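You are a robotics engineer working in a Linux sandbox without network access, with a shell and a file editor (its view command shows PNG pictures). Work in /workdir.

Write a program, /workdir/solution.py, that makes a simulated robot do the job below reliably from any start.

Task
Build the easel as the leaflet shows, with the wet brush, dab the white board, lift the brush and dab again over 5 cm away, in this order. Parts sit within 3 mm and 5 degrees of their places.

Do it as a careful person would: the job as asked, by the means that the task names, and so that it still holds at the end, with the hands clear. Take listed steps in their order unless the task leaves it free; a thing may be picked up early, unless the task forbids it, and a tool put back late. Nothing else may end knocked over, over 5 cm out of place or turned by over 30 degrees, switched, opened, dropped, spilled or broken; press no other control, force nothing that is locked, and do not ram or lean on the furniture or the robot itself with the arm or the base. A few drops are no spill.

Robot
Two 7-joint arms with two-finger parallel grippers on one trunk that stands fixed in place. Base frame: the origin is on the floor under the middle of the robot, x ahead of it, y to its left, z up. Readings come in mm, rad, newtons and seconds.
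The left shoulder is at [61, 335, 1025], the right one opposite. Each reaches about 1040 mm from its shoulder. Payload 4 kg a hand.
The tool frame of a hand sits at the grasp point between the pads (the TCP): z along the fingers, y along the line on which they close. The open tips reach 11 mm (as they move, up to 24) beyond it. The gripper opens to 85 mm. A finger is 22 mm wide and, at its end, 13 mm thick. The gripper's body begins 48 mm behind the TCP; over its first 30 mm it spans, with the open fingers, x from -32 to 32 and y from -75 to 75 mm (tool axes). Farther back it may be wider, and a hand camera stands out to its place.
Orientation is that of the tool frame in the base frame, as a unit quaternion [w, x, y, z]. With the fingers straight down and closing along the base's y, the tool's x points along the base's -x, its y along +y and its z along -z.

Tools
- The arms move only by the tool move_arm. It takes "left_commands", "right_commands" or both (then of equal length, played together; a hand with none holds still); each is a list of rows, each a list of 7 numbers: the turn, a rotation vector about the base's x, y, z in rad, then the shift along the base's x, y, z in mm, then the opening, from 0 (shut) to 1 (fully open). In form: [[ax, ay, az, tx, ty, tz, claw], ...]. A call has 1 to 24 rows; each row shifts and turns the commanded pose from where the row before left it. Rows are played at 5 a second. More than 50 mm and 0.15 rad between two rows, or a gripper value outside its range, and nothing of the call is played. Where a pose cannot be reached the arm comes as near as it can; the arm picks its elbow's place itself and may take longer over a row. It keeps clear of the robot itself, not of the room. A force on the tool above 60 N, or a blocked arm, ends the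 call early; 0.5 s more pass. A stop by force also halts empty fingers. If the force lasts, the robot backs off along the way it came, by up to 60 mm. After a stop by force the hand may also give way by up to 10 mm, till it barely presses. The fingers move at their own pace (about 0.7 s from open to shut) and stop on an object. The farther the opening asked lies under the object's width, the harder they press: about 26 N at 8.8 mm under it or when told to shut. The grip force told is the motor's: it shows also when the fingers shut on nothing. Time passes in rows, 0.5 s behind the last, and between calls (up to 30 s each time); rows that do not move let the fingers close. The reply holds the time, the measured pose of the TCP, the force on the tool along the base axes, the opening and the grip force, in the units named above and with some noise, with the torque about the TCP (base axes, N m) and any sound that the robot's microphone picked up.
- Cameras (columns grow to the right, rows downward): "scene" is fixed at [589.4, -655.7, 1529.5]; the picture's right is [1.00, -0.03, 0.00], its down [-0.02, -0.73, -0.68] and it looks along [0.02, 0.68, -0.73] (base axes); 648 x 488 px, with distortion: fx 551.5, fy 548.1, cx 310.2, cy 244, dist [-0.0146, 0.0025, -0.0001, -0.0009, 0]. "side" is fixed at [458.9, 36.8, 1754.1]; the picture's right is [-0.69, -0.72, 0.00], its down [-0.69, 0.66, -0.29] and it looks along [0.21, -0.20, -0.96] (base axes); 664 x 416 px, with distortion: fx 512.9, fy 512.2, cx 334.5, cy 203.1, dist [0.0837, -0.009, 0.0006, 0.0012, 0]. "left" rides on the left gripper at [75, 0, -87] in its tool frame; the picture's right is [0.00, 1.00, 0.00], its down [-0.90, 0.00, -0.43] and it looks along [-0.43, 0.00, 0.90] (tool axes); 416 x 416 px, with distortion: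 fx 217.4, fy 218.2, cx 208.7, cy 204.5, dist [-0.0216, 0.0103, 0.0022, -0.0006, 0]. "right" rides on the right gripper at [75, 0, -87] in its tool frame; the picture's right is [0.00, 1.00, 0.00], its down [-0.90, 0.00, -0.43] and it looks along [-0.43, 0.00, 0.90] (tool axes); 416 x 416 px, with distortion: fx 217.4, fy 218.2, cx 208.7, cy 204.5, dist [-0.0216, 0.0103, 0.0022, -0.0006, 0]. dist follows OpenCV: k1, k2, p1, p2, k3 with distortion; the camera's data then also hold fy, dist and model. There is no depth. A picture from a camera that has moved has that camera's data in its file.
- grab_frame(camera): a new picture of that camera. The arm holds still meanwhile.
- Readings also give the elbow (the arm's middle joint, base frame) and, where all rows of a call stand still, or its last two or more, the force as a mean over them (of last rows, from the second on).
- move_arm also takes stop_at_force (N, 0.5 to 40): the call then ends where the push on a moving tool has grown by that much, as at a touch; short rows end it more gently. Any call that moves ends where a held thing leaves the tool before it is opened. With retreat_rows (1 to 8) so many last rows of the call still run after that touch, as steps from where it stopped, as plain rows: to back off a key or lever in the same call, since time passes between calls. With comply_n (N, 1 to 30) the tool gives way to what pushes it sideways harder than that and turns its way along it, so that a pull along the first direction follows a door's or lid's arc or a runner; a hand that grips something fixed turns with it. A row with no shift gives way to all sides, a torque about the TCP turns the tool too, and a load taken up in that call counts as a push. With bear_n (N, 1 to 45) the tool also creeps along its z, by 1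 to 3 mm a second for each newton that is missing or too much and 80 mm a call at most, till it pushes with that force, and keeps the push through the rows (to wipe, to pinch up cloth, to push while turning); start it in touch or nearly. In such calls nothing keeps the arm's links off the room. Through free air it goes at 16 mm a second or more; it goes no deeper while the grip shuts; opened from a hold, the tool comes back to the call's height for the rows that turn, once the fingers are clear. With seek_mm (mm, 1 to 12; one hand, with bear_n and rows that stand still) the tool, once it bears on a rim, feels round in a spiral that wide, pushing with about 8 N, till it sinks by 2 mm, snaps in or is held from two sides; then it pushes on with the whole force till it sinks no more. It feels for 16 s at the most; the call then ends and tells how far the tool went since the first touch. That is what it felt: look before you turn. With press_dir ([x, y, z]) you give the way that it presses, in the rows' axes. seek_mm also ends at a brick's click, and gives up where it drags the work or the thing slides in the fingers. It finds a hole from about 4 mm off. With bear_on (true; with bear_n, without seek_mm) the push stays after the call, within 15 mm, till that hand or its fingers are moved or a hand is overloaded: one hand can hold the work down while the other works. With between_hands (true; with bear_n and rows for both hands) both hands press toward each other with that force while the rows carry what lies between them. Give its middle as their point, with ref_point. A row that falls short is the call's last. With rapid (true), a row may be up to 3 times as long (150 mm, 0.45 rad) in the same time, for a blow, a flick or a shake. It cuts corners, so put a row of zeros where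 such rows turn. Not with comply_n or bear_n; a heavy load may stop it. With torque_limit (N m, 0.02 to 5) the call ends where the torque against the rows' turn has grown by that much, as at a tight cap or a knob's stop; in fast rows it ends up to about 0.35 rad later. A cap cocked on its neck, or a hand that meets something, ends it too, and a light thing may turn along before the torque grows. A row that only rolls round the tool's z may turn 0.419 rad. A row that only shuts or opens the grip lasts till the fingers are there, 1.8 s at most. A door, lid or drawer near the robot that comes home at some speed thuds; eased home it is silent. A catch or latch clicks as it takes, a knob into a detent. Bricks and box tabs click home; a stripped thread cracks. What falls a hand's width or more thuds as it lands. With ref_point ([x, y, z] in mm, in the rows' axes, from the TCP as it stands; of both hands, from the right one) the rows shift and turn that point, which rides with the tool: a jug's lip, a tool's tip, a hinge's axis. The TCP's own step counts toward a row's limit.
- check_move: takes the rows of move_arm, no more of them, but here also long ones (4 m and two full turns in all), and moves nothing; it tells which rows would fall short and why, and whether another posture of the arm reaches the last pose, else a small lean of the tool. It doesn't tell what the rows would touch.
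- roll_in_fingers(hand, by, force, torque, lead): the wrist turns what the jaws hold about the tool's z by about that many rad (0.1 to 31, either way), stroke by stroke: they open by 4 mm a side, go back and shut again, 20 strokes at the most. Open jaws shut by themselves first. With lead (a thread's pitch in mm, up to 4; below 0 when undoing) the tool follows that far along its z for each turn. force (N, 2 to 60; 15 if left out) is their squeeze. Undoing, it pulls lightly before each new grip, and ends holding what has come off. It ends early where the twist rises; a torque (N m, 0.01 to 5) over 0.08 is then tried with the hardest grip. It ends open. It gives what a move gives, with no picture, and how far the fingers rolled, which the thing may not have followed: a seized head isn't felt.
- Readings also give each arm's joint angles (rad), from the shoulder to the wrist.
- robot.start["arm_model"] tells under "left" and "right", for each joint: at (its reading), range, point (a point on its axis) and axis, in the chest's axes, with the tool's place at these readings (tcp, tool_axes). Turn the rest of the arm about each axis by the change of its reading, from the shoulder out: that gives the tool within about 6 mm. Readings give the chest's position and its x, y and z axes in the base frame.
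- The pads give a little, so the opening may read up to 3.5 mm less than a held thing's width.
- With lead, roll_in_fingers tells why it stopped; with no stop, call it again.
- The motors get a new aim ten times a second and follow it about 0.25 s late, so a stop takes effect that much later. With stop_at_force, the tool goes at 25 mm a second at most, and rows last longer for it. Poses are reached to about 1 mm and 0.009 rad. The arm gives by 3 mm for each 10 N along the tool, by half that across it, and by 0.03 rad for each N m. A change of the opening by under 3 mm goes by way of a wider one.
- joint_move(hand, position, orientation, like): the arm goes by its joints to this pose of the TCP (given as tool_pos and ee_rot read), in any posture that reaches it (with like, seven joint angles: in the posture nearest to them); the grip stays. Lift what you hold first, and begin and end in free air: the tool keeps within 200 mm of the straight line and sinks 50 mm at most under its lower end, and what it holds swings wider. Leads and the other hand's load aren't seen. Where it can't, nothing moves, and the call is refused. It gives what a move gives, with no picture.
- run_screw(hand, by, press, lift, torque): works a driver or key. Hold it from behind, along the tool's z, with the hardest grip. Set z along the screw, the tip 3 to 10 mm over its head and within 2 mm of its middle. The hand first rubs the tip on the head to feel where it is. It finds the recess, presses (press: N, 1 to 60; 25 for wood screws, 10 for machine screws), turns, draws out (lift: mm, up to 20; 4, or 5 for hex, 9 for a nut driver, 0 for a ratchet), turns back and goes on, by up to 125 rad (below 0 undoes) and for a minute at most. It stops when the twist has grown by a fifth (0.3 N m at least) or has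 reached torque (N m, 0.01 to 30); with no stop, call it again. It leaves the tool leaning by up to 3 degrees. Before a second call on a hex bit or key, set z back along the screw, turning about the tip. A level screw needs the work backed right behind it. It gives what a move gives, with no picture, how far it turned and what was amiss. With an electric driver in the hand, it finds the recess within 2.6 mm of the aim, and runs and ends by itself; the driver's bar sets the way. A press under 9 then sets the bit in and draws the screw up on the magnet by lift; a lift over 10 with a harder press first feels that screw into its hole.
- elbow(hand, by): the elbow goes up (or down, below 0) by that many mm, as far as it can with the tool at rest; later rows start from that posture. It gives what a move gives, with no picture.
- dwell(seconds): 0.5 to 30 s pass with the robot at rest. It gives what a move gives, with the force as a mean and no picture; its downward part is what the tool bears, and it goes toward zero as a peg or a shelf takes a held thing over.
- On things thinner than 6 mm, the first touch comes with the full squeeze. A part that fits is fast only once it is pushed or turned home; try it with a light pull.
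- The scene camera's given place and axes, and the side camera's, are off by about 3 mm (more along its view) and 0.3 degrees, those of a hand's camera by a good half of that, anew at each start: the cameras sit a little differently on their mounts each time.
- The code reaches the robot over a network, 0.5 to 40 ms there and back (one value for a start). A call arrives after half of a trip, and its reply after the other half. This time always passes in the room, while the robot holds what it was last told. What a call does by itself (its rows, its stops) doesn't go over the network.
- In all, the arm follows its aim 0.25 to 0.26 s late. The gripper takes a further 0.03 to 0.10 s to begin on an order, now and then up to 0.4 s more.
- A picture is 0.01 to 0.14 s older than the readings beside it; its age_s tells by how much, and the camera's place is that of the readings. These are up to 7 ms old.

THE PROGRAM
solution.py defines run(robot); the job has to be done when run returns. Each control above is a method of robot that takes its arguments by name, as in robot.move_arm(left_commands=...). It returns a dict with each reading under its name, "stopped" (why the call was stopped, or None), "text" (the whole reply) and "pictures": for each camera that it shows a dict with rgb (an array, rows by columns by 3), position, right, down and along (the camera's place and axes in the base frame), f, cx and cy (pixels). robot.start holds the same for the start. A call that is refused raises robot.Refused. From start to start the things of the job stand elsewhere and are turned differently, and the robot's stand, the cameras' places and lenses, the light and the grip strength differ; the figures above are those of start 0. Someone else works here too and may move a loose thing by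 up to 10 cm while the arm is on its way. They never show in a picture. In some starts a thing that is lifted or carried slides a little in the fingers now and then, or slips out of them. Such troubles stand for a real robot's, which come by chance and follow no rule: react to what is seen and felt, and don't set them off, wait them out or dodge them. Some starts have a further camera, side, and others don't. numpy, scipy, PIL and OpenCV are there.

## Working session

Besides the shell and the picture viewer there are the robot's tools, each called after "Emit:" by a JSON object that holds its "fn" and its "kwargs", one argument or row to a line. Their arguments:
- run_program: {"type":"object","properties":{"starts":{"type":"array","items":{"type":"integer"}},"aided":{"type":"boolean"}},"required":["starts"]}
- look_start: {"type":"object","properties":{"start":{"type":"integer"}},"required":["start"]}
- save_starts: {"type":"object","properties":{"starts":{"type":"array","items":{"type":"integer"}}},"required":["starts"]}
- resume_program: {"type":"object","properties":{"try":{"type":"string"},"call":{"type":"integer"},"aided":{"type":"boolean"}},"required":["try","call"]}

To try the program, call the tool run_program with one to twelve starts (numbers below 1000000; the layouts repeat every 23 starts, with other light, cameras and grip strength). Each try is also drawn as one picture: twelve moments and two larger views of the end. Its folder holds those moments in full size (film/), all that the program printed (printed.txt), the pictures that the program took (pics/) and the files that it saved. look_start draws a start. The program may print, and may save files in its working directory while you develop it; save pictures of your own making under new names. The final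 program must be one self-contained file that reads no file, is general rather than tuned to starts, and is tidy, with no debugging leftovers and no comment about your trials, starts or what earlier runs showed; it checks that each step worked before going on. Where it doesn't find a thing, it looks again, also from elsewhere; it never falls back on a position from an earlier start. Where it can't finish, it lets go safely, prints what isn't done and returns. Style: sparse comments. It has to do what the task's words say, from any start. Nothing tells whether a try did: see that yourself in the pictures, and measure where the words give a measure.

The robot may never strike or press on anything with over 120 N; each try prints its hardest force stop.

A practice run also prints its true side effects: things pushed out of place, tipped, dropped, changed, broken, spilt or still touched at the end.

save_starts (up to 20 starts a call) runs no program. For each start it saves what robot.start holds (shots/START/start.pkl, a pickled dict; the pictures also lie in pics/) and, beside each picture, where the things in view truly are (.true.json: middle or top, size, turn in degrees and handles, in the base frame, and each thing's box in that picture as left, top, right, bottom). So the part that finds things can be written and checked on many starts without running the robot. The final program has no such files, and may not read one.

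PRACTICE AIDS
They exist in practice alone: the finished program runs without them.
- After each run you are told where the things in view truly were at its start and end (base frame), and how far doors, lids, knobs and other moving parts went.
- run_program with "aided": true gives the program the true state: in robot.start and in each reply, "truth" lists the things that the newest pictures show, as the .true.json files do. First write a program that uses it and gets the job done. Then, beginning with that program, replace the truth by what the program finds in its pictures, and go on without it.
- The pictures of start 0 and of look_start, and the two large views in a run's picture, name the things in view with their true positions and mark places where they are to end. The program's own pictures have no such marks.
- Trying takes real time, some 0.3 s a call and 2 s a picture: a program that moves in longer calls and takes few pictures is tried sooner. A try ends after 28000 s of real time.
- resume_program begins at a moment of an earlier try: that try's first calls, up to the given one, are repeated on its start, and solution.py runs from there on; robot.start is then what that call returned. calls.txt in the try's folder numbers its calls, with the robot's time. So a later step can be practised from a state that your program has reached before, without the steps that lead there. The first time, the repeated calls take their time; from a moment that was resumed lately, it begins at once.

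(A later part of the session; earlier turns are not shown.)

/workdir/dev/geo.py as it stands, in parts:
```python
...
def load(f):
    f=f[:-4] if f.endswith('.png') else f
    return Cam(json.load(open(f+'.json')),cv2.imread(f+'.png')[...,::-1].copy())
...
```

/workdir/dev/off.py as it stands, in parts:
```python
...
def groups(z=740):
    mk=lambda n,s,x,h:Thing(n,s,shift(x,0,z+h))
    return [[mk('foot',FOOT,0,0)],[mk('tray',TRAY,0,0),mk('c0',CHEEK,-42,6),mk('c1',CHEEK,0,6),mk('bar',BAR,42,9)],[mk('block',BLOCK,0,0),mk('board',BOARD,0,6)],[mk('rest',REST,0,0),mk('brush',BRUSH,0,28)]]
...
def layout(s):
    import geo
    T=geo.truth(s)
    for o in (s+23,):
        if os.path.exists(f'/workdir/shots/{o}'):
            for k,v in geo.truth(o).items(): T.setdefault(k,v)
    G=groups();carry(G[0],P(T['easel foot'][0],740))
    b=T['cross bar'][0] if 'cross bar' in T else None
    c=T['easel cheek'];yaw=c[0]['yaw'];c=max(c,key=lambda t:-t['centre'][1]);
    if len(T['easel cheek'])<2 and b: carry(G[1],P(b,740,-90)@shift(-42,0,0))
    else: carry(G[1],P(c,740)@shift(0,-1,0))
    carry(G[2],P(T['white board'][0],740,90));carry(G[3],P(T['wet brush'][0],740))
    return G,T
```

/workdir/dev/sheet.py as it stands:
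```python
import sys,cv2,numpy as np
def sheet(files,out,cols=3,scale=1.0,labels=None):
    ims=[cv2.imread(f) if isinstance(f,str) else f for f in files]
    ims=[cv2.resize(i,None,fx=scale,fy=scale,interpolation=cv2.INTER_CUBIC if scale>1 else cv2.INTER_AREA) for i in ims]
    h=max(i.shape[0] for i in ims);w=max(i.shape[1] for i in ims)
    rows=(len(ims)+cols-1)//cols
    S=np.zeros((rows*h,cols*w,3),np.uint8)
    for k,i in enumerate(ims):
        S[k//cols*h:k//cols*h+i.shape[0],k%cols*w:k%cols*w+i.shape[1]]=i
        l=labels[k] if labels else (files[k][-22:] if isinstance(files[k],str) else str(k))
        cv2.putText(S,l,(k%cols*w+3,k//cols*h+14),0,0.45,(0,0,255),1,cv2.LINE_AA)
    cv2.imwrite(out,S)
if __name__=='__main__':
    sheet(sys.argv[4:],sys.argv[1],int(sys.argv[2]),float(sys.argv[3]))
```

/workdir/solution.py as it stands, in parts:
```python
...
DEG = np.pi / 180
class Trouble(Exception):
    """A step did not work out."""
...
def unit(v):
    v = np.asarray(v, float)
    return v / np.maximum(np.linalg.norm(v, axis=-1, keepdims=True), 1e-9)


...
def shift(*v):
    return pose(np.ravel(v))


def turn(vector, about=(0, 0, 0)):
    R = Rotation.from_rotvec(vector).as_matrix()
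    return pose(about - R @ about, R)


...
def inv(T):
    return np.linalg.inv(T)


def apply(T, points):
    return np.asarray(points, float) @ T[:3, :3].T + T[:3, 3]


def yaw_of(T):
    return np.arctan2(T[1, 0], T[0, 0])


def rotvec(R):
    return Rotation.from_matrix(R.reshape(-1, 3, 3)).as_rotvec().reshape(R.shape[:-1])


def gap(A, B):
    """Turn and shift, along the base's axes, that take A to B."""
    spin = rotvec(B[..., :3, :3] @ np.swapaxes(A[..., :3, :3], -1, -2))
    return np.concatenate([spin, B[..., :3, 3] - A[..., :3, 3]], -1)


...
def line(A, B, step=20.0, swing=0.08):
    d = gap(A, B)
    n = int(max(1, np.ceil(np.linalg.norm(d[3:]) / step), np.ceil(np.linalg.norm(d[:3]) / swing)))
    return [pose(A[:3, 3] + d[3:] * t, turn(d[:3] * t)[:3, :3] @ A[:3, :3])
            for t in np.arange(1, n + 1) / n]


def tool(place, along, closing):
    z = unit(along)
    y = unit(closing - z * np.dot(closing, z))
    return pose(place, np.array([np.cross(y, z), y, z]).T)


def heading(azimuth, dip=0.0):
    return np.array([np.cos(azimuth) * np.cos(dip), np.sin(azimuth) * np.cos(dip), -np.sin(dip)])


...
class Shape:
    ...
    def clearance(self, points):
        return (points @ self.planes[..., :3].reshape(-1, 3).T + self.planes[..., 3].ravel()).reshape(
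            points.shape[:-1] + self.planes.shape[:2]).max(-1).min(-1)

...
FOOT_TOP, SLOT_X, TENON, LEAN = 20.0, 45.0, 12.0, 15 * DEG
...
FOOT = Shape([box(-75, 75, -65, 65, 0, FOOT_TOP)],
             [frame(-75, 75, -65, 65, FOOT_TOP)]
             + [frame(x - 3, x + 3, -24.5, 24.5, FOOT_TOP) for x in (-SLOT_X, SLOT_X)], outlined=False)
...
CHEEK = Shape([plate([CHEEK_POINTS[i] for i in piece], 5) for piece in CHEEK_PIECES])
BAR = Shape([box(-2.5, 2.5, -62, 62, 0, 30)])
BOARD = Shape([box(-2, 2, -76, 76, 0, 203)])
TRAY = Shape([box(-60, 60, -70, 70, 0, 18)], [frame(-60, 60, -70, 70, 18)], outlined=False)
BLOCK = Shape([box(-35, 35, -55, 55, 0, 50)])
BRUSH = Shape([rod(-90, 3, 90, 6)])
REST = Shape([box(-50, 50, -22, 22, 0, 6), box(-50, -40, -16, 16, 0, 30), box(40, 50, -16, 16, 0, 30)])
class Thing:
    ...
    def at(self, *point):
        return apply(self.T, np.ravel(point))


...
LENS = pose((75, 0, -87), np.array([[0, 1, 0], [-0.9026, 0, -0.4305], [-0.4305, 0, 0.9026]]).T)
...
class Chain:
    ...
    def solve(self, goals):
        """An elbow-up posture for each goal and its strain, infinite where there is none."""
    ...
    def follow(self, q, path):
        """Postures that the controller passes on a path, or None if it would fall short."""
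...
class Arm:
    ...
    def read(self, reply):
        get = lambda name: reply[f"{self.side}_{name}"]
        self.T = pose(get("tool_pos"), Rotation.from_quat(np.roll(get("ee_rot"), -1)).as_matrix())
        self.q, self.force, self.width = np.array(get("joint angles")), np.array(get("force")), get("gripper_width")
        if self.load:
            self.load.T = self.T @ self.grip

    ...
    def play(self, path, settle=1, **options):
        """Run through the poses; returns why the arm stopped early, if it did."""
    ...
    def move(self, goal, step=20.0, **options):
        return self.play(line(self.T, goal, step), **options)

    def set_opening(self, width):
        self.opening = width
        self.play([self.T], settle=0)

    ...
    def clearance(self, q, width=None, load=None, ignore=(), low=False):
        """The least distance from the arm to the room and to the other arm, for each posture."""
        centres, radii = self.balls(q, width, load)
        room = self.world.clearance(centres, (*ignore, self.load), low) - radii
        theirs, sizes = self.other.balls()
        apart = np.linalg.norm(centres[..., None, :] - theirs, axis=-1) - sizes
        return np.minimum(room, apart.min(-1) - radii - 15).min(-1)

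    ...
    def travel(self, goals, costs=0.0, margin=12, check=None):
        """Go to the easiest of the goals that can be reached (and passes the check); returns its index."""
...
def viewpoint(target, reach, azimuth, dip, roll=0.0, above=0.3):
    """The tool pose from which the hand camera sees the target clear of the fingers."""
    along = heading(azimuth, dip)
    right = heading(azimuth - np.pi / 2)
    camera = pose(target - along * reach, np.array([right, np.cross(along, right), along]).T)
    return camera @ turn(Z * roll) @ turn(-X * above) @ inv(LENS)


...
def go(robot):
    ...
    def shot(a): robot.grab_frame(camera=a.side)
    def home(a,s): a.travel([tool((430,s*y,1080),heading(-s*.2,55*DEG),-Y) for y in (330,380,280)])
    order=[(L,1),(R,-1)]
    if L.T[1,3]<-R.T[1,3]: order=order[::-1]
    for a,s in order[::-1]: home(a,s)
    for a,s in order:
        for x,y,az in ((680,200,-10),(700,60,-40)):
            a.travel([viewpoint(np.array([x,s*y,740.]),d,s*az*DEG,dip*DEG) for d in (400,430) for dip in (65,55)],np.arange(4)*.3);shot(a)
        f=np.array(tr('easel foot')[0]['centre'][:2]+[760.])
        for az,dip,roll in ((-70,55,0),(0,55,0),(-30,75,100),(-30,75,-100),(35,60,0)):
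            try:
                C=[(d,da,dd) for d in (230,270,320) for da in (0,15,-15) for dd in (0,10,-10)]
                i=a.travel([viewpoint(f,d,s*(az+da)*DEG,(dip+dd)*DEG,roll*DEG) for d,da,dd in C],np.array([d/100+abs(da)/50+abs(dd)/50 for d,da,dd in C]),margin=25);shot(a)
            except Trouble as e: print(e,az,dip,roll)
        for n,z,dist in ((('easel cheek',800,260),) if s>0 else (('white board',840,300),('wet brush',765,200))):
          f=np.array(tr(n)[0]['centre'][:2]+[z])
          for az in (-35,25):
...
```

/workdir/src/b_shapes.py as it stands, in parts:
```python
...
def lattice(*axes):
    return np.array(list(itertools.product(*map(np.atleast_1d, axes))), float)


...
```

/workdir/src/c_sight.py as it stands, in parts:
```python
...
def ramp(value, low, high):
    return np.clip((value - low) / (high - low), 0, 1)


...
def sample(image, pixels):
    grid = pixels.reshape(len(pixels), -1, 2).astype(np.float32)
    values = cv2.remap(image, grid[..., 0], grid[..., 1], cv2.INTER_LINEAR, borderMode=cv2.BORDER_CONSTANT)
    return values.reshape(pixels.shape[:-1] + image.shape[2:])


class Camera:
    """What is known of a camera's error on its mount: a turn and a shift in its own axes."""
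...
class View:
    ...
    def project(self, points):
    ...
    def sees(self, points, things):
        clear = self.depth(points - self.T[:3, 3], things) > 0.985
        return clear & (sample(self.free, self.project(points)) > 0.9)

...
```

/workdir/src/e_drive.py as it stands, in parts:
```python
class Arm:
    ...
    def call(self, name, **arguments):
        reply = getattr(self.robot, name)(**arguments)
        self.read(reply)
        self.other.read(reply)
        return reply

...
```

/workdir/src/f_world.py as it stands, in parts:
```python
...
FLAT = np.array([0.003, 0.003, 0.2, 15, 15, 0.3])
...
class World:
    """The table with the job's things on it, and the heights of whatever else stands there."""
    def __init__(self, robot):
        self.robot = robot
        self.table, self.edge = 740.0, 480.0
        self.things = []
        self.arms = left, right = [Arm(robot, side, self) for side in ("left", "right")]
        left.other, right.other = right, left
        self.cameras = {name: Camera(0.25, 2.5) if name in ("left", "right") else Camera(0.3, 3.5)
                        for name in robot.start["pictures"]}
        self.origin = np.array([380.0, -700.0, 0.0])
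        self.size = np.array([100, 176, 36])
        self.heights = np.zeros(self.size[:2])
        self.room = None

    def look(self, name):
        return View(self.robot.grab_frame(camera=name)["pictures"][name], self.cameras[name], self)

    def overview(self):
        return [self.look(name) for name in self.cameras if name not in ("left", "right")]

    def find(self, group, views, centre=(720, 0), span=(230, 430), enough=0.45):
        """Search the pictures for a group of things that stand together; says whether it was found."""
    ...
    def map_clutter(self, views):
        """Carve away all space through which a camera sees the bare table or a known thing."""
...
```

View /workdir/out/a.png

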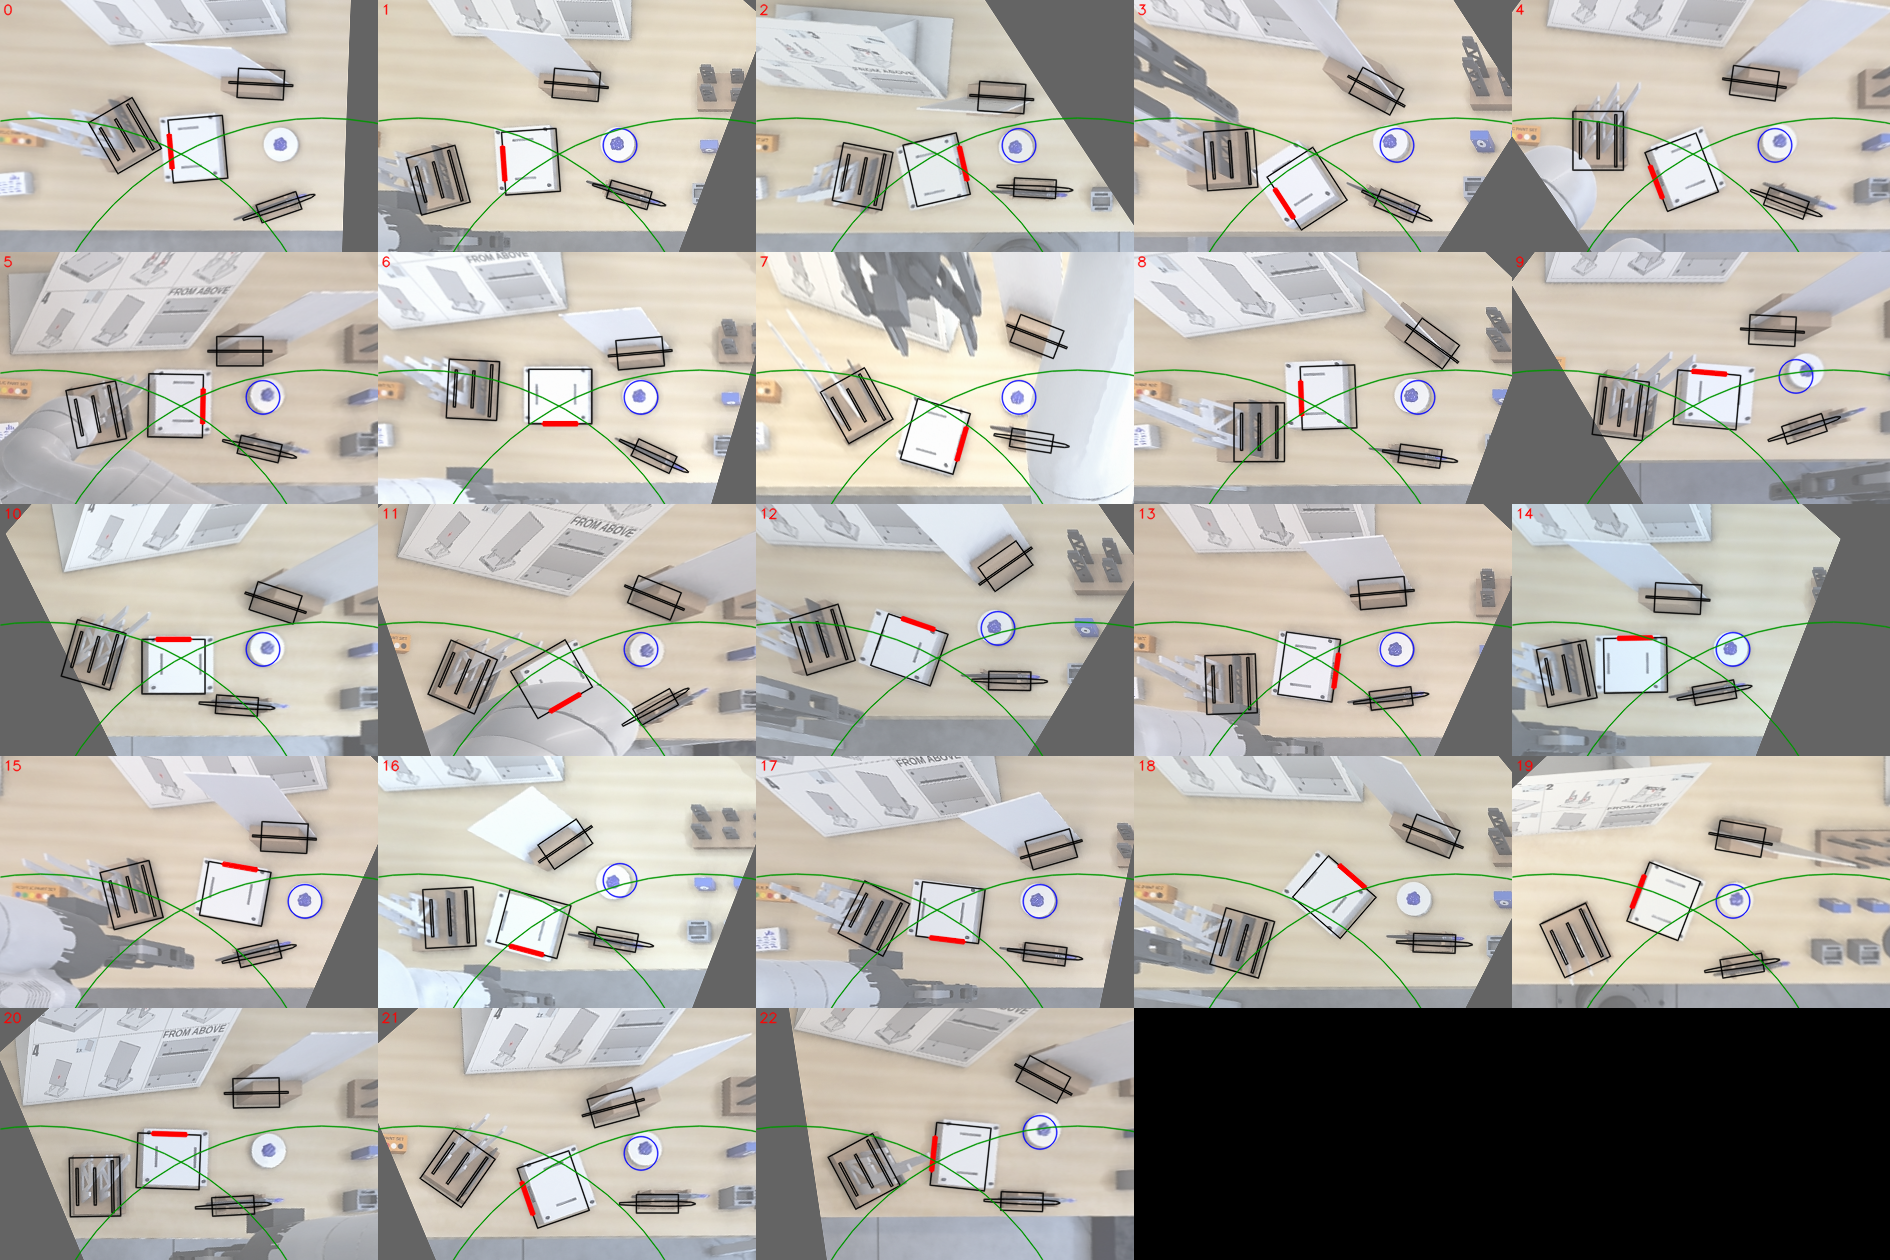

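```bash
cd /workdir; cat > src/g_job.py <<'E'

# ---------------------------------------------------------------- the job

class Job:
    def __init__(self, robot):
        self.world = world = World(robot)
        self.left, self.right = world.arms

        def thing(name, shape, x=0, z=0):
            return Thing(name, shape, shift(x, 0, world.table + z))

        self.foot, self.tray = thing("foot", FOOT), thing("parts tray", TRAY)
        self.cheeks = [thing("cheek", CHEEK, x, 6) for x in (-42, 0)]
        self.bar = thing("cross bar", BAR, 42, 9)
        self.block, self.board = thing("board holder", BLOCK), thing("board", BOARD, 0, 6)
        self.rest, self.brush = thing("brush rest", REST), thing("brush", BRUSH, 0, 28)
        self.easel = [self.foot]
        self.groups = [self.easel, [self.tray, *self.cheeks, self.bar], [self.block, self.board], [self.rest, self.brush]]

    # ------------------------------------------------------------ looking

    def park(self, arm):
        side = np.sign(arm.chain.shoulder[1])
        places = [(x, side * y, z) for x, y, z in ((430, 330, 1080), (430, 400, 1080), (380, 300, 1100), (480, 380, 1130))]
        if np.linalg.norm(arm.T[:3, 3] - places[0]) > 5:
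            arm.travel([tool(place, heading(-0.2 * side, 55 * DEG), -Y) for place in places], np.arange(4.0))

    def look_from(self, arm, target, reach, azimuth, dip, roll=0, worth=None):
        """Take a picture of the target from about there (angles in degrees)."""
        options = lattice((0, 40, 90), (0, 15, -15, 30, -30), (0, 10, -10))
        goals = [viewpoint(target, reach + far, (azimuth + round_) * DEG, (dip + up) * DEG, roll * DEG)
                 for far, round_, up in options]
        costs = np.abs(options) @ (0.012, 0.03, 0.03)
        if worth:
            costs -= 3 * np.array([worth(goal @ LENS) for goal in goals])
        arm.travel(goals, costs, margin=25)
        return self.world.look(arm.side)

    def survey(self):
        world = self.world
        for arm in sorted(world.arms, key=lambda arm: -abs(arm.T[1, 3])):
            self.park(arm)
        views, missing = world.overview(), list(self.groups)
        for spots in (((690, 220, 10), (720, 50, 35)), ((800, 150, 0), (620, 0, 50)), ((760, 330, -15), (800, -60, 25))):
            for arm, side in ((self.left, 1), (self.right, -1)):
                for x, y, azimuth in spots:
                    views.append(self.look_from(arm, np.array([x, side * y, world.table]), 400, -side * azimuth, 62))
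                self.park(arm)
            for group in list(missing):
                world.things += group
                if world.find(group, views):
                    missing.remove(group)
                else:
                    del world.things[-len(group):]
            if not missing:
                break
        else:
            raise Trouble(f"the {missing[0][0].name} was not found")
        world.map_clutter(views)
        close = self.calibrate()
        fit(self.groups, views + close, FLAT, [world.cameras[name] for name in world.fixed], reaches=(4, 3, 2))
        world.map_clutter(views + close)
        self.find_front(views + close)

    def calibrate(self):
        """Work out how the hand cameras sit on their mounts from pictures all round the foot."""
        world, foot = self.world, self.foot
        cameras = [world.cameras[arm.side] for arm in world.arms]
        for _ in range(3):
            views = []
            for arm, side in ((self.left, 1), (self.right, -1)):
                for azimuth, dip, roll in ((65, 55, 0), (30, 75, 100), (0, 55, 0), (30, 75, -100)):
                    views.append(self.look_from(arm, foot.at(0, 0, FOOT_TOP), 230, -side * azimuth, dip, roll))
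                self.park(arm)
            fit([[foot]], views, FLAT + (0, 0, 0, 0, 0, 2), cameras, reaches=(6, 4, 3, 2, 2, 2))
            if all(found >= 0.4 * expected for found, expected in foot.matches):
                world.table = foot.T[2, 3]
                return views
            for camera in cameras:
                camera.error = np.zeros(6)
            world.find(self.easel, views[-1:] + world.overview())
        raise Trouble("the foot does not look as it should")

    def label_evidence(self, view):
        """Above zero if the picture shows that the foot's label is where it is thought to be."""
        evidence = 0.0
        for side in (-1, 1):
            middle = apply(self.foot.T, lattice(np.linspace(-22, 22, 23), side * 65.2, (8, 10, 12)))
            beside = apply(self.foot.T, lattice((-55, -48, -41, 41, 48, 55), side * 65.2, (8, 10, 12)))
            shown = [points[view.sees(points, self.world.things)] for points in (middle, beside)]
            if len(shown[0]) > 30 and len(shown[1]) > 5:
                label, wall = (np.mean(sample(view.rgb, view.project(points))) for points in shown)
                top, bottom, end = view.project(apply(self.foot.T, [(0, side * 65, 18), (0, side * 65, 0), (1, side * 65, 18)]))
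                height = abs(np.linalg.det([bottom - top, unit(end - top)]))
                evidence += side * np.clip((label / wall - 0.78) / 0.15, -1, 1) * ramp(height, 3, 8)
                self.world.debug.append((side, round(float(label / wall), 2), round(float(height), 1)))
        return evidence

    def find_front(self, views):
        foot = self.foot
        evidence = sum(self.label_evidence(view) for view in views)
        for arm, side in itertools.product(self.world.arms, (-1, 1)):
            facing = -side * foot.T[:3, 1]
            if abs(evidence) < 1.2 and facing @ unit(foot.T[:3, 3] - arm.chain.shoulder) > -0.1:
                try:
                    view = self.look_from(arm, foot.at(0, side * 65, 9), 230, np.arctan2(facing[1], facing[0]) / DEG, 50)
                    self.park(arm)
                except Trouble:
                    continue
                fit([self.easel], [view], FLAT)
                evidence += self.label_evidence(view)
        self.world.debug.append(evidence)
        if abs(evidence) < 0.3:
            raise Trouble("the foot's label was not seen")
        if evidence < 0:
            foot.move(foot.T @ turn(Z * np.pi))
E
python - <<'E'
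p='/workdir/src/f_world.py';s=open(p).read()
s=s.replace('''        self.cameras = {name: Camera(0.25, 2.5) if name in ("left", "right") else Camera(0.3, 3.5)
                        for name in robot.start["pictures"]}
''','''        self.fixed = [name for name in robot.start["pictures"] if name not in ("left", "right")]
        self.cameras = {name: Camera(0.3, 3) for name in self.fixed + ["left", "right"]}
''').replace('''for name in self.cameras if name not in ("left", "right")]''','for name in self.fixed]')
open(p,'w').write(s)
E
cat > dev/harness.py <<'E'

import pickle as _pk, time as _time, os as _os, glob as _glob, traceback as _tb
np.set_printoptions(precision=2,suppress=True,linewidth=200)
World.debug=[]
class Spy:
    def __init__(s,r): s.r=r;s.start=r.start;s.Refused=r.Refused;s.log=[('start',{},r.start)];s.n=0;s.t=0
    def __getattr__(s,n):
        if n.startswith('__'): raise AttributeError(n)
        def f(**k):
            s.n+=1;r=getattr(s.r,n)(**k);s.log.append((n,k,r));s.t=r.get('t',s.t);return r
        return f
def xyz(T): return np.r_[T[:3,3],yaw_of(T)/DEG,rotvec(turn(-Z*yaw_of(T))[:3,:3]@T[:3,:3])[:2]/DEG]
_spy=None
_KINDS=dict(FOOT=FOOT,CHEEK=CHEEK,BAR=BAR,BOARD=BOARD,TRAY=TRAY,BLOCK=BLOCK,BRUSH=BRUSH,REST=REST)
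class _P(_pk.Pickler):
    def persistent_id(s,o):
        if o is _spy: return 'robot'
        if isinstance(o,type) and globals().get(o.__name__) is o and o.__module__==Job.__module__: return 'c:'+o.__name__
        for k,v in _KINDS.items():
            if o is v: return 'c:'+k
    def reducer_override(s,o):
        if type(o).__module__==Job.__module__ and not isinstance(o,type) and hasattr(o,'__dict__') and not callable(o): return object.__new__,(type(o),),o.__dict__
        return NotImplemented
class _U(_pk.Unpickler):
    def persistent_load(s,p): return _spy if p=='robot' else globals()[p[2:]]
def dump(o,name):
    with open(name+'.pkl','wb') as f: _P(f).dump(o)
def undump(f): return _U(open(f,'rb')).load()
def mark(job,name):
    dump(job,'state_'+name);print(f'== {name} call {_spy.n} t {_spy.t:.0f} cpu {_time.process_time():.0f}',World.debug[:] or '');World.debug.clear()
def tr(name):
    for e in _spy.log[::-1]:
        t=[(t['centre'],t['yaw'],t['tilt']) for t in e[2].get('truth',[]) if t['name']==name]
        if t: return t
_look=World.look
_views=[]
def _keep(s,name):
    v=_look(s,name);v.name=name;v.i=_spy.n;v.raw=_spy.log[-1][2]['pictures'][name]['rgb'];return v
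World.look=_keep
def run(robot):
    global _spy
    _spy=Spy(robot)
    try:
        if STATE:
            job=undump(_glob.glob('/workdir/runs/'+STATE)[0]);_spy.n=CALL
            if 'left_tool_pos' in robot.start:
                for a in job.world.arms: a.read(robot.start)
        else: job=Job(_spy)
        go(job)
    except Exception: _tb.print_exc(file=__import__('sys').stdout)
    finally:
        _pk.dump(_spy.log,open('log.pkl','wb'));mark(job,'end')
E
cat > dev/mk.sh <<'E'
#!/bin/bash
# mk.sh script [state call]
cd /workdir; (cat src/*.py dev/harness.py $1; echo "STATE,CALL='$2',${3:-0}") > solution.py; python -m pyflakes solution.py 2>/dev/null | grep -v "imported but unused\|redefinition"; python -m py_compile solution.py
E
chmod +x dev/mk.sh
cat > /tmp/x.py <<'E'
def go(job):
    job.survey();mark(job,'survey');w=job.world
    for g in job.groups: print([(t.name,xyz(t.T)[:4],round(t.match,2)) for t in g[-2:]])
    foot=job.foot;L=job.left
    L.set_opening(0)
    for N in (10,20,32):
        c=foot.at(0,0,FOOT_TOP);az=np.arctan2(*(c-L.chain.shoulder)[1::-1])
        G=tool(c,heading(az,65*DEG),heading(az-np.pi/2))@shift(0,0,-24)
        L.travel([shift(0,0,25)@G]);print(L.move(shift(0,0,-6)@G,step=4,stop_at_force=3),L.T[:3,3]-G[:3,3],L.force)
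        L.play([L.T]*4,bear_n=N,press_dir=[0,0,-1]);print(L.T[:3,3]-G[:3,3],L.force)
        for k in range(3):
            L.play(line(L.T,shift(-10,0,0)@L.T,4),settle=0,bear_n=N,press_dir=[0,0,-1]);print(N,L.T[:3,3]-G[:3,3],L.force)
        L.move(shift(0,0,60)@L.T);V=w.overview();w.find(job.easel,V);print(xyz(foot.T),tr('easel foot'))
E
dev/mk.sh /tmp/x.py
```

```text
(no output)
```

Emit:
{"fn": "run_program", "kwargs": {
  "starts": [6],
  "aided": true
}}

```text
start 6: the program ran to its end; ended at 124 s after 64 calls; force stops 0; side effects: none; picture: runs/012_start6/film.png
truly, at the start (base frame, mm): easel foot middle [697.0, -3.0, 752.0], turned -90.0 degrees; easel cheek middle [717.0, 247.0, 827.0], turned -93.0 degrees; easel cheek middle [714.0, 205.0, 827.0], turned -93.0 degrees; cross bar middle [711.0, 163.0, 764.0], turned -3.0 degrees; white board middle [800.0, -193.0, 848.0], turned -85.0 degrees; wet brush middle [555.0, -226.0, 768.0], turned -115.0 degrees; brush rest middle [555.0, -226.0, 755.0], turned -115.0 degrees; mixing slab middle [695.0, -195.0, 746.0], turned -90.0 degrees; grey joint bracket middle [575.0, -400.0, 756.0], turned -90.0 degrees
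truly, at the end (base frame, mm): easel foot middle [697.0, -3.0, 752.0], turned -90.0 degrees; easel cheek middle [717.0, 247.0, 827.0], turned -93.0 degrees; easel cheek middle [714.0, 205.0, 827.0], turned -93.0 degrees; cross bar middle [711.0, 163.0, 764.0], turned -3.0 degrees; white board middle [800.0, -193.0, 848.0], turned -85.0 degrees; wet brush middle [555.0, -226.0, 768.0], turned -115.0 degrees; mixing slab middle [695.0, -195.0, 746.0], turned -90.0 degrees; easel parts holder middle [713.0, 205.0, 749.0], turned -93.0 degrees; white board holder middle [800.0, -193.0, 765.0], turned -85.0 degrees; brush rest middle [555.0, -226.0, 755.0], turned -115.0 degrees; leaflet middle [975.0, 197.0, 873.0], turned -83.0 degrees; grey joint bracket middle [575.0, -400.0, 756.0], turned -90.0 degrees; grey joint bracket middle [575.0, -485.0, 756.0], turned -90.0 degrees; blue servo middle [685.0, -415.0, 760.0], turned -90.0 degrees; paint set middle [710.0, 425.0, 749.0], turned -94.0 degrees; long link middle [794.0, -415.0, 790.0], turned -90.0 degrees
== survey call 36 t 81 cpu 22 [(0.68, 0.88), (0.73, 0.63), (0.47, 0.26), (0.47, 0.08), (0.74, 0.74), (0.77, 0.64), (0.6, 0.48), (0.58, 0.45), (-1, 0.86, 1.7), (1, 1.01, 2.8), (-1, 0.73, 2.1), (1, 1.01, 2.9), (-1, 0.65, 1.8), (-1, 0.93, 0.4), (-1, 0.79, 1.9), (-1, 0.98, 0.4), (-1, 0.7, 2.1), (-1, 0.62, 5.9), (-1, 0.62, 6.1), np.float64(1.2001864918616971)]
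[('foot', array([696.45,  -3.16, 739.85, -89.87]), np.float64(0.96))]
[('cheek', array([713.19, 205.08, 745.35, -93.38]), np.float64(0.84)), ('cross bar', array([710.71, 163.16, 748.35, -93.38]), np.float64(0.49))]
[('board holder', array([ 800.23, -193.3 ,  739.95,    5.23]), np.float64(0.81)), ('board', array([ 800.2 , -193.29,  745.95,    5.23]), np.float64(0.88))]
[('brush rest', array([ 553.86, -226.75,  740.11, -114.94]), np.float64(0.66)), ('brush', array([ 553.84, -226.8 ,  768.11, -114.94]), np.float64(0.75))]
stopped in row 7 (left hand): the force on the tool changed by as much as was asked; the commanded pose now lies on the row's line, as far along as the tool got [-0.39  0.09  5.7 ] [-0.2  1.  -0.6]
[-0.19 -0.01  5.6 ] [-5.2  1.2 11.7]
10 [-4.69  0.49  5.6 ] [4.  0.5 6.4]
10 [-11.99   0.49   5.6 ] [6.6 0.4 8.2]
10 [-21.59   0.89   5.6 ] [6.3 0.8 9.6]
[695.98  -3.32 739.82 -90.02   0.01   0.  ] [([697.0, -3.0, 752.0], -90.0, 0)]
stopped in row 7 (left hand): the force on the tool changed by as much as was asked; the commanded pose now lies on the row's line, as far along as the tool got [0.58 0.06 5.73] [0.2 0.1 1.2]
[ 0.48 -0.04  5.63] [-8.2  5.1 19.6]
20 [-0.22 -0.04  5.43] [ 7.   0.6 14. ]
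20 [-6.02 -0.14  5.53] [10.   0.7 18.2]
20 [-13.92   0.26   5.43] [11.1  0.3 19.3]
[696.    -3.25 739.79 -90.02   0.02   0.02] [([697.0, -3.0, 752.0], -90.0, 0)]
stopped in row 7 (left hand): the force on the tool changed by as much as was asked; the commanded pose now lies on the row's line, as far along as the tool got [-0.24  0.4   5.56] [-0.7  1.2  0.7]
[ 0.36 -0.1   5.26] [-12.2   7.4  29.5]
32 [-0.34  0.3   5.66] [ 0.7  4.5 26.3]
32 [-1.04 -0.    6.06] [ 0.4  0.1 -0.4]
32 [-1.54  0.3   5.66] [ 4.6  2.6 17.8]
[695.96  -3.36 739.76 -89.97   0.02   0.05] [([697.0, -3.0, 752.0], -90.0, 0)]
== end call 64 t 124 cpu 25 [(0.54, 0.89), (0.54, 0.9), (0.5, 0.86)]
```

```bash
cd /workdir
cat > src/h_hands.py <<'E'

    # ------------------------------------------------------------ handling

    def group_of(self, thing):
        return next(group for group in self.groups if thing in group)

    def passable(self, arm, q, start, stops, margin, **state):
        """The posture after straight moves through the stops, or None if they cannot be made."""
        for stop in stops:
            postures = arm.chain.follow(q, line(start, stop, 10))
            if postures is None or arm.clearance(postures, low=True, **state).min() < margin:
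                return None
            q, start = postures[-1], stop
        return q

    def choose_grip(self, arm, thing, grips, costs, place, width, lift, back):
        """Bring the open hand before the thing, for the easiest grip that serves here and at its place."""
        picks, puts = thing.T @ inv(grips), place @ inv(grips)
        rise = shift(place[:3, 2] * lift)
        q_put, strain = arm.chain.solve(puts)
        here = thing.T

        def check(i, q):
            q = self.passable(arm, q, picks[i] @ back, [picks[i]], 1.5, width=width)
            if q is None or self.passable(arm, q, picks[i], [shift(Z * lift) @ picks[i]], 1.5, width=5, ignore=[thing]) is None:
                return False
            thing.T = place
            ends = [self.passable(arm, q_put[i], puts[i], [puts[i] @ back], 1.5, width=width),
                    self.passable(arm, q_put[i], puts[i], [rise @ puts[i]], 1.5, width=5, ignore=[thing])]
            thing.T = here
            return all(end is not None for end in ends)

        arm.opening = width
        return grips[arm.travel(picks @ back, costs + strain, margin=8, check=check)]

    def steer(self, arm, goal, point):
        """Move the held thing to the goal, so that the given point of it is right to a fraction of a mm."""
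        arm.move(goal @ inv(arm.load.grip), settle=2)
        for _ in range(3):
            error = apply(goal, point) - arm.load.at(point)
            print("   steer", error, gap(arm.load.T, goal)[:3] / DEG)
            if np.linalg.norm(error) < 0.25:
                break
            arm.move(shift(error) @ arm.T, settle=2)
E
cat > /tmp/x.py <<'E'
def go(job):
    job.survey();mark(job,'survey');w=job.world
    foot=job.foot;L,R=job.left,job.right;ck=job.cheeks[0]
    az=yaw_of(job.tray.T)/DEG+90
    V=[job.look_from(L,ck.at(0,0,70),240,az+a,55) for a in(-40,)]
    print(fit([job.groups[1]],V,FLAT),xyz(ck.T))
    C=lattice((25,35,45,55),(78,90),(1,-1))
    grips=np.array([inv(tool((0,-6+(z-78)*.25,z),heading(np.pi/2,(90-t)*DEG),s*X)) for t,z,s in C])
    place=foot.T@shift(-SLOT_X,0,FOOT_TOP-TENON);back=shift(0,0,-60)
    G=job.choose_grip(L,ck,grips,np.abs(C[:,0]-40)/30+(C[:,1]-78)/30,place,14,35,back);print(C[[np.allclose(g,G) for g in grips]],L.q)
    V.append(w.look('left'));print(fit([[ck]],V,STANDING,reaches=(4,3,2,2)),xyz(ck.T),ck.matches)
    L.move(ck.T@inv(G)@back);print(L.move(ck.T@inv(G),stop_at_force=3),gap(L.T,ck.T@inv(G)))
    L.set_opening(0);print(L.width,L.force);ck.holder=L;L.load=ck;ck.grip=G;w.look('left')
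    job.groups[1].remove(ck)
    print(L.move(shift(0,0,35)@L.T,stop_at_force=10),L.force)
    L.travel([shift(0,0,30)@place@inv(G)],margin=8);mark(job,'held')
    az=yaw_of(foot.T)/DEG+90
    V=[job.look_from(R,ck.at(0,0,30),220,az+a,d) for a,d in((55,50),(85,35))]+[w.look('left')]
    print(fit([[foot]],V,FLAT),xyz(foot.T),foot.matches)
    print(fit([[ck]],V,FREE,reaches=(5,3,2,2)),xyz(inv(G)@ck.grip),ck.matches)
    mark(job,'seen');place=foot.T@shift(-SLOT_X,0,FOOT_TOP-TENON)
    for dx,dy in((0,0),(.7,0),(-.7,0),(1.4,0),(-1.4,0),(0,.7),(0,-.7),(0,1.4),(0,-1.4)):
        job.steer(L,place@shift(dx,dy,14.5),(0,0,0))
        s=L.move(shift(0,0,-7)@L.T,step=2,stop_at_force=3);print((dx,dy),bool(s),xyz(inv(place)@ck.T),L.force)
        L.move(place@shift(0,0,15)@inv(ck.grip)) if s else L.move(shift(0,0,8)@L.T)
    V=[w.look('right')];print(fit([[foot]],V,FLAT),xyz(foot.T));print(fit([[ck]],V,FREE,reaches=(3,2,2)),xyz(inv(G)@ck.grip),ck.matches)
E
dev/mk.sh /tmp/x.py
```

```text
(no output)
```

Emit:
{"fn": "run_program", "kwargs": {
  "starts": [16],
  "aided": true
}}

```text
start 16: the program ran to its end; ended at 221 s after 124 calls; force stops 0; side effects: easel cheek0 is still touched; picture: runs/013_start16/film.png
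truly, at the start (base frame, mm): easel foot middle [641.0, 61.0, 752.0], turned -105.0 degrees; easel cheek middle [655.0, 303.0, 827.0], turned -87.0 degrees; easel cheek middle [657.0, 261.0, 827.0], turned -87.0 degrees; cross bar middle [658.0, 219.0, 764.0], turned 3.0 degrees; white board middle [831.0, -15.0, 848.0], turned -56.0 degrees; wet brush middle [604.0, -136.0, 768.0], turned -100.0 degrees; brush rest middle [604.0, -136.0, 755.0], turned -100.0 degrees; easel parts holder middle [656.0, 261.0, 749.0], turned -87.0 degrees; grey joint bracket middle [625.0, -350.0, 756.0], turned -90.0 degrees; mini canvas middle [650.0, 485.0, 748.0], turned -85.0 degrees; mixing slab middle [745.0, -145.0, 746.0], turned -90.0 degrees
truly, at the end (base frame, mm): easel foot middle [641.0, 61.0, 752.0], turned -105.0 degrees; easel cheek middle [654.0, 104.0, 842.0], turned -105.0 degrees; easel cheek middle [657.0, 257.0, 827.0], turned -87.0 degrees; cross bar middle [658.0, 221.0, 764.0], turned 3.0 degrees; white board middle [831.0, -15.0, 848.0], turned -56.0 degrees; wet brush middle [604.0, -136.0, 768.0], turned -100.0 degrees; brush rest middle [604.0, -136.0, 755.0], turned -100.0 degrees; easel parts holder middle [656.0, 263.0, 749.0], turned -87.0 degrees; mixing slab middle [745.0, -145.0, 746.0], turned -90.0 degrees; white board holder middle [831.0, -15.0, 765.0], turned -56.0 degrees; grey joint bracket middle [625.0, -350.0, 756.0], turned -90.0 degrees; blue servo middle [735.0, -365.0, 760.0], turned -90.0 degrees; mini canvas middle [650.0, 485.0, 748.0], turned -85.0 degrees; paint set middle [760.0, 475.0, 749.0], turned -94.0 degrees; long link middle [844.0, -365.0, 790.0], turned -90.0 degrees; grey joint bracket middle [625.0, -435.0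, 756.0], turned -90.0 degrees
.    0.   -0.    0.14 -2.3   1.42]
4.6 [ 0.1 -1.3  0.2]
None [-1.1  0.8  0.5]
== held call 63 t 151 cpu 31 
0.9477832542596228 [ 640.94   60.87  740.79 -105.     -0.09    0.11] [(183.55908203125, 185), (199.2479248046875, 225), (148.89939880371094, 151)]
0.6976530989514121 [ 0.51 -0.46  3.07  0.25 -0.    0.07] [(65.67681884765625, 107), (148.56985473632812, 198), (6.211705684661865, 11)]
== seen call 69 t 160 cpu 34 
   steer [-0.67 -0.75 -0.86] [-0.21 -0.02 -0.27]
   steer [-0.77 -0.65  0.04] [-0.21 -0.02 -0.27]
   steer [-0.37  0.15  0.44] [-0.21 -0.02 -0.27]
(0, 0) False [ 0.6  -0.06  7.37  0.27 -0.08  0.2 ] [-0.5 -0.1 -0.8]
   steer [-0.29  0.25 -0.61] [0.2  0.32 0.1 ]
   steer [-0.05  0.34  0.79] [0.2  0.29 0.08]
   steer [-0.55 -0.46  0.69] [0.2  0.29 0.08]
(0.7, 0) True [ 0.71  0.39 11.01 -0.05  0.31 -0.01] [-0.9 -0.3 -0.3]
   steer [-0.2   0.17 -0.06] [ 0.03 -0.17  0.05]
   steer [-0.3   0.27 -0.16] [ 0.03 -0.17  0.05]
   steer [ 0.7  -0.23  0.14] [ 0.03 -0.17  0.05]
(-0.7, 0) True [-0.31  0.58 11.66 -0.23 -0.13 -0.25] [ 0.2 -0.2  0.3]
   steer [0.31 0.45 0.  ] [0.18 0.18 0.09]
   steer [ 0.23 -0.61  0.31] [0.06 0.08 0.06]
   steer [ 0.09 -0.6   0.2 ] [0.08 0.19 0.05]
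(1.4, 0) True [ 1.45  0.7  12.59  0.05  0.1  -0.07] [ 0.3 -0.2  0. ]
   steer [0.32 0.31 0.11] [0.08 0.19 0.05]
   steer [-1.24  0.19 -0.18] [0.06 0.08 0.06]
   steer [ 0.42 -0.49 -0.19] [0.08 0.19 0.05]
(-1.4, 0) True [ 0.07  0.62 11.09  0.02  0.11 -0.18] [ 0.4 -0.8 -1.3]
   steer [ 0.27 -0.34  0.42] [0.06 0.08 0.06]
   steer [-1.03 -0.14  0.72] [0.06 0.08 0.06]
   steer [ 0.35  0.92 -0.2 ] [0.18 0.18 0.09]
(0, 0.7) False [-0.5   0.44  8.28 -0.1   0.06  0.21] [0.5 0.1 0.2]
   steer [ 0.46 -0.19 -0.19] [0.28 0.05 0.13]
   steer [-0.08 -0.06  0.73] [ 0.15 -0.07  0.08]
   steer [-0.06  0.96 -0.28] [0.17 0.07 0.09]
(0, -0.7) False [-0.23 -0.    7.31 -0.12  0.34 -0.23] [ 2.1 -0.5  0.3]
   steer [-0.95  0.19  0.13] [ 0.15 -0.07  0.08]
   steer [-0.13 -0.18 -0.59] [0.17 0.07 0.09]
   steer [ 0.15 -0.31  0.73] [ 0.15 -0.07  0.08]
(0, 1.4) True [ 0.57  3.24 13.09 -0.09  0.11 -0.15] [-0.8  0.   0.1]
   steer [-0.42  0.13  0.03] [-0.3   0.13  0.06]
   steer [ 0.28 -0.07 -1.07] [-0.3   0.13  0.06]
   steer [ 0.28 -0.17  0.23] [-0.3   0.13  0.06]
(0, -1.4) True [-1.25 -1.61 12.97 -0.06  0.05  0.32] [-0.1  0.1 -0.6]
0.7965314592633929 [ 641.22   61.31  740.73 -104.98   -0.1     0.09]
0.7040069426723461 [-0.07 -0.33  3.49  0.23  0.17  1.26] [(140.09738159179688, 199)]
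== end call 124 t 221 cpu 34
```

```bash
cd /workdir; head -12 runs/013_start16/printed.txt | cut -c1-330; python dev/sheet.py out/a.png 4 1.1 $(ls runs/013_start16/pics/*.png | tail -8)
```

```text
== survey call 51 t 126 cpu 29 [(0.61, 0.74), (0.61, 0.42), (0.41, 0.27), (0.38, 0.29), (0.68, 0.47), (0.52, 0.49), (0.51, 0.15), (0.67, 0.5), (0.53, 0.39), (0.51, 0.3), (0.67, 0.48), (0.41, 0.2), (0.41, 0.26), (-1, 1.11, 0.1), (1, 1.0, 0.8), (-1, 0.78, 1.9), (1, 1.0, 2.7), (-1, 0.91, 1.5), (-1, 0.86, 1.1), (1, 1.04, 0.7), (-1, 
0.8427332882498376 [653.33 303.68 746.52 -86.98   0.24   0.15]
[[35. 78.  1.]] [ 0.23  0.52  0.16  2.07 -0.32 -0.05  0.17]
0.8765453470164332 [654.01 303.16 745.34 -87.03   0.15   0.33] [(145.7667236328125, 198), (235.53050231933594, 237)]
None [ 0.    0.   -0.    0.14 -2.3   1.42]
4.6 [ 0.1 -1.3  0.2]
None [-1.1  0.8  0.5]
== held call 63 t 151 cpu 31 
0.9477832542596228 [ 640.94   60.87  740.79 -105.     -0.09    0.11] [(183.55908203125, 185), (199.2479248046875, 225), (148.89939880371094, 151)]
0.6976530989514121 [ 0.51 -0.46  3.07  0.25 -0.    0.07] [(65.67681884765625, 107), (148.56985473632812, 198), (6.211705684661865, 11)]
== seen call 69 t 160 cpu 34 
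   steer [-0.67 -0.75 -0.86] [-0.21 -0.02 -0.27]
```

View /workdir/out/a.png

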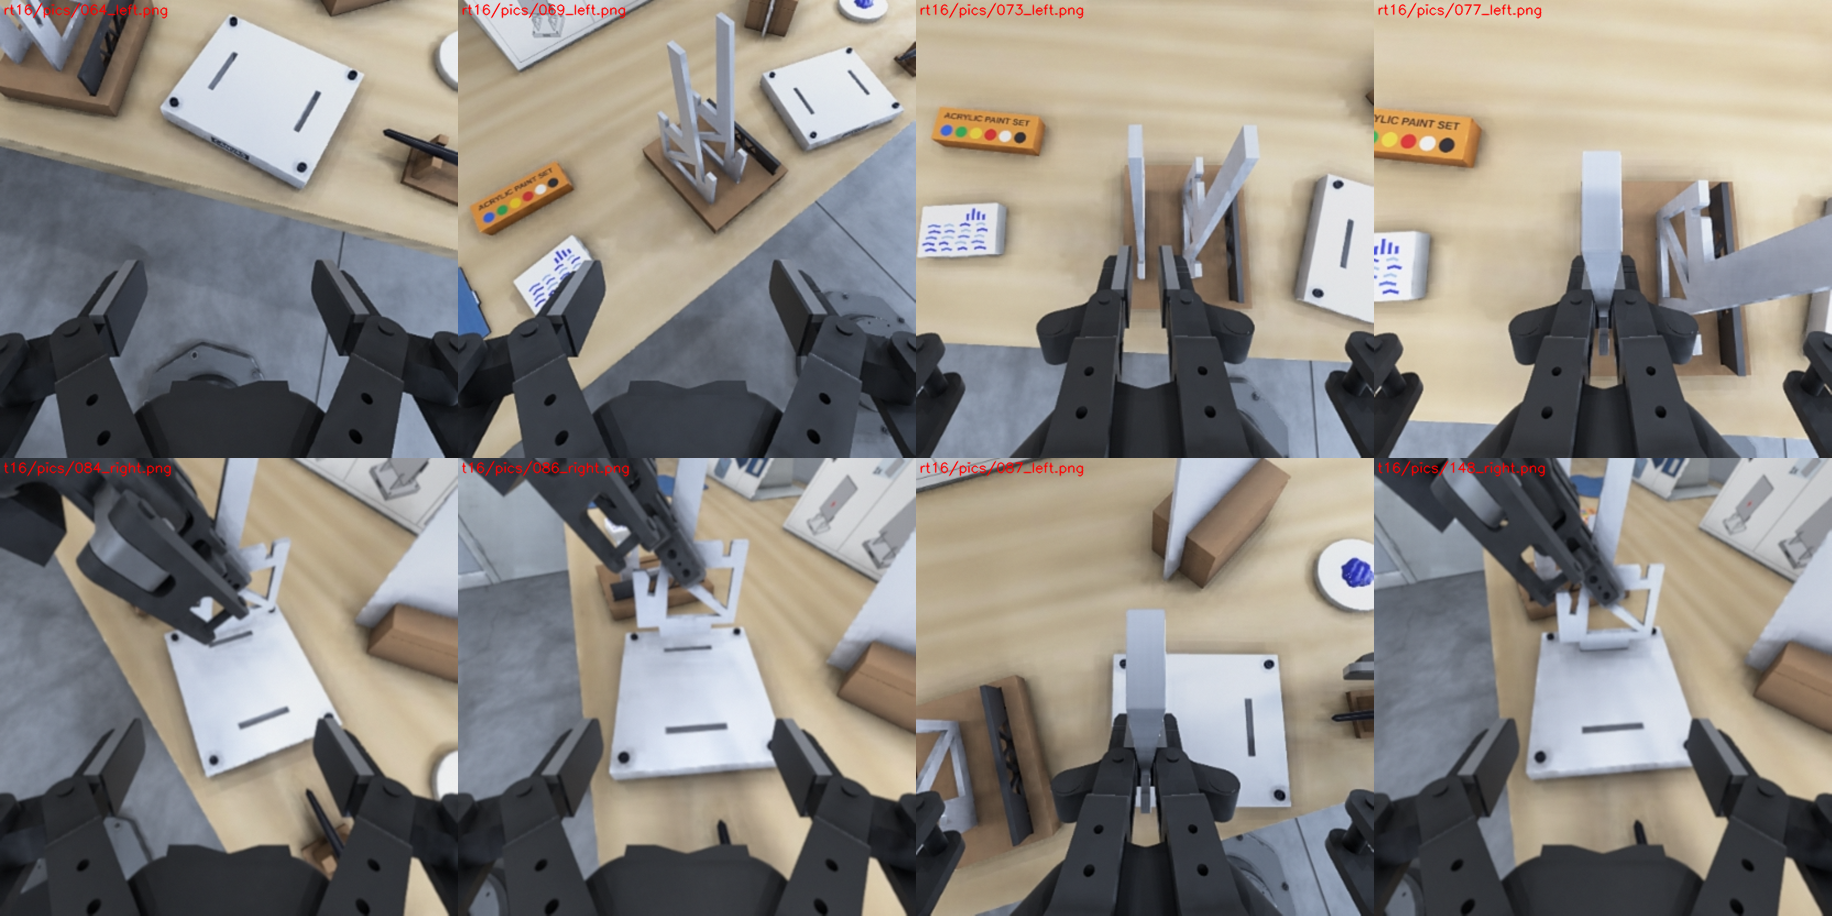

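```bash
cd /workdir; cat > /tmp/x.py <<'E'
def go(job):
    L=job.left;p0=L.T[:3,3].copy();c=np.zeros(3)
    def mv(*steps):
        nonlocal c
        c=c+np.sum(steps,0);r=L.call('move_arm',left_commands=[[0,0,0,*map(float,s),0] for s in steps]+[[0]*7]);return L.T[:3,3]-p0-c
    print(L.q)
    for k,E in enumerate(np.eye(3)):
        print(k,np.array([mv(s*E*.4)[k] for s in [1]*6+[-1]*8+[1]*2]),mv(E*0))
    print('dwell',L.call('dwell',seconds=3) and L.T[:3,3]-p0-c)
    rng=np.random.default_rng(0)
    for mode in range(3):
      E=[]
      for k in range(6):
        v=unit(rng.normal(size=3))*10;v[2]=abs(v[2]);mv(v)
        if mode==0: pts=[0*v]
        if mode==1: pts=[a*np.ones(3) for a in (0,2,-1.6,1.2,-.8,.4,0)]
        if mode==2: pts=[r*np.array([np.cos(a),np.sin(a),np.cos(a+1)]) for r,a in zip(np.linspace(2.5,0,12),np.arange(12)*np.pi/2)]
        E.append(mv(*np.diff([v]+pts,axis=0)))
      print(mode,np.mean(E,0),np.std(E,0))
E
dev/mk.sh /tmp/x.py '013*/state_seen.pkl' 69; sed -n 68,71p runs/013_start16/calls.txt | cut -c1-150
```

```text
68 159.8 s grab_frame
69 159.8 s grab_frame
70 161.3 s move_arm
71 162.4 s move_arm
```

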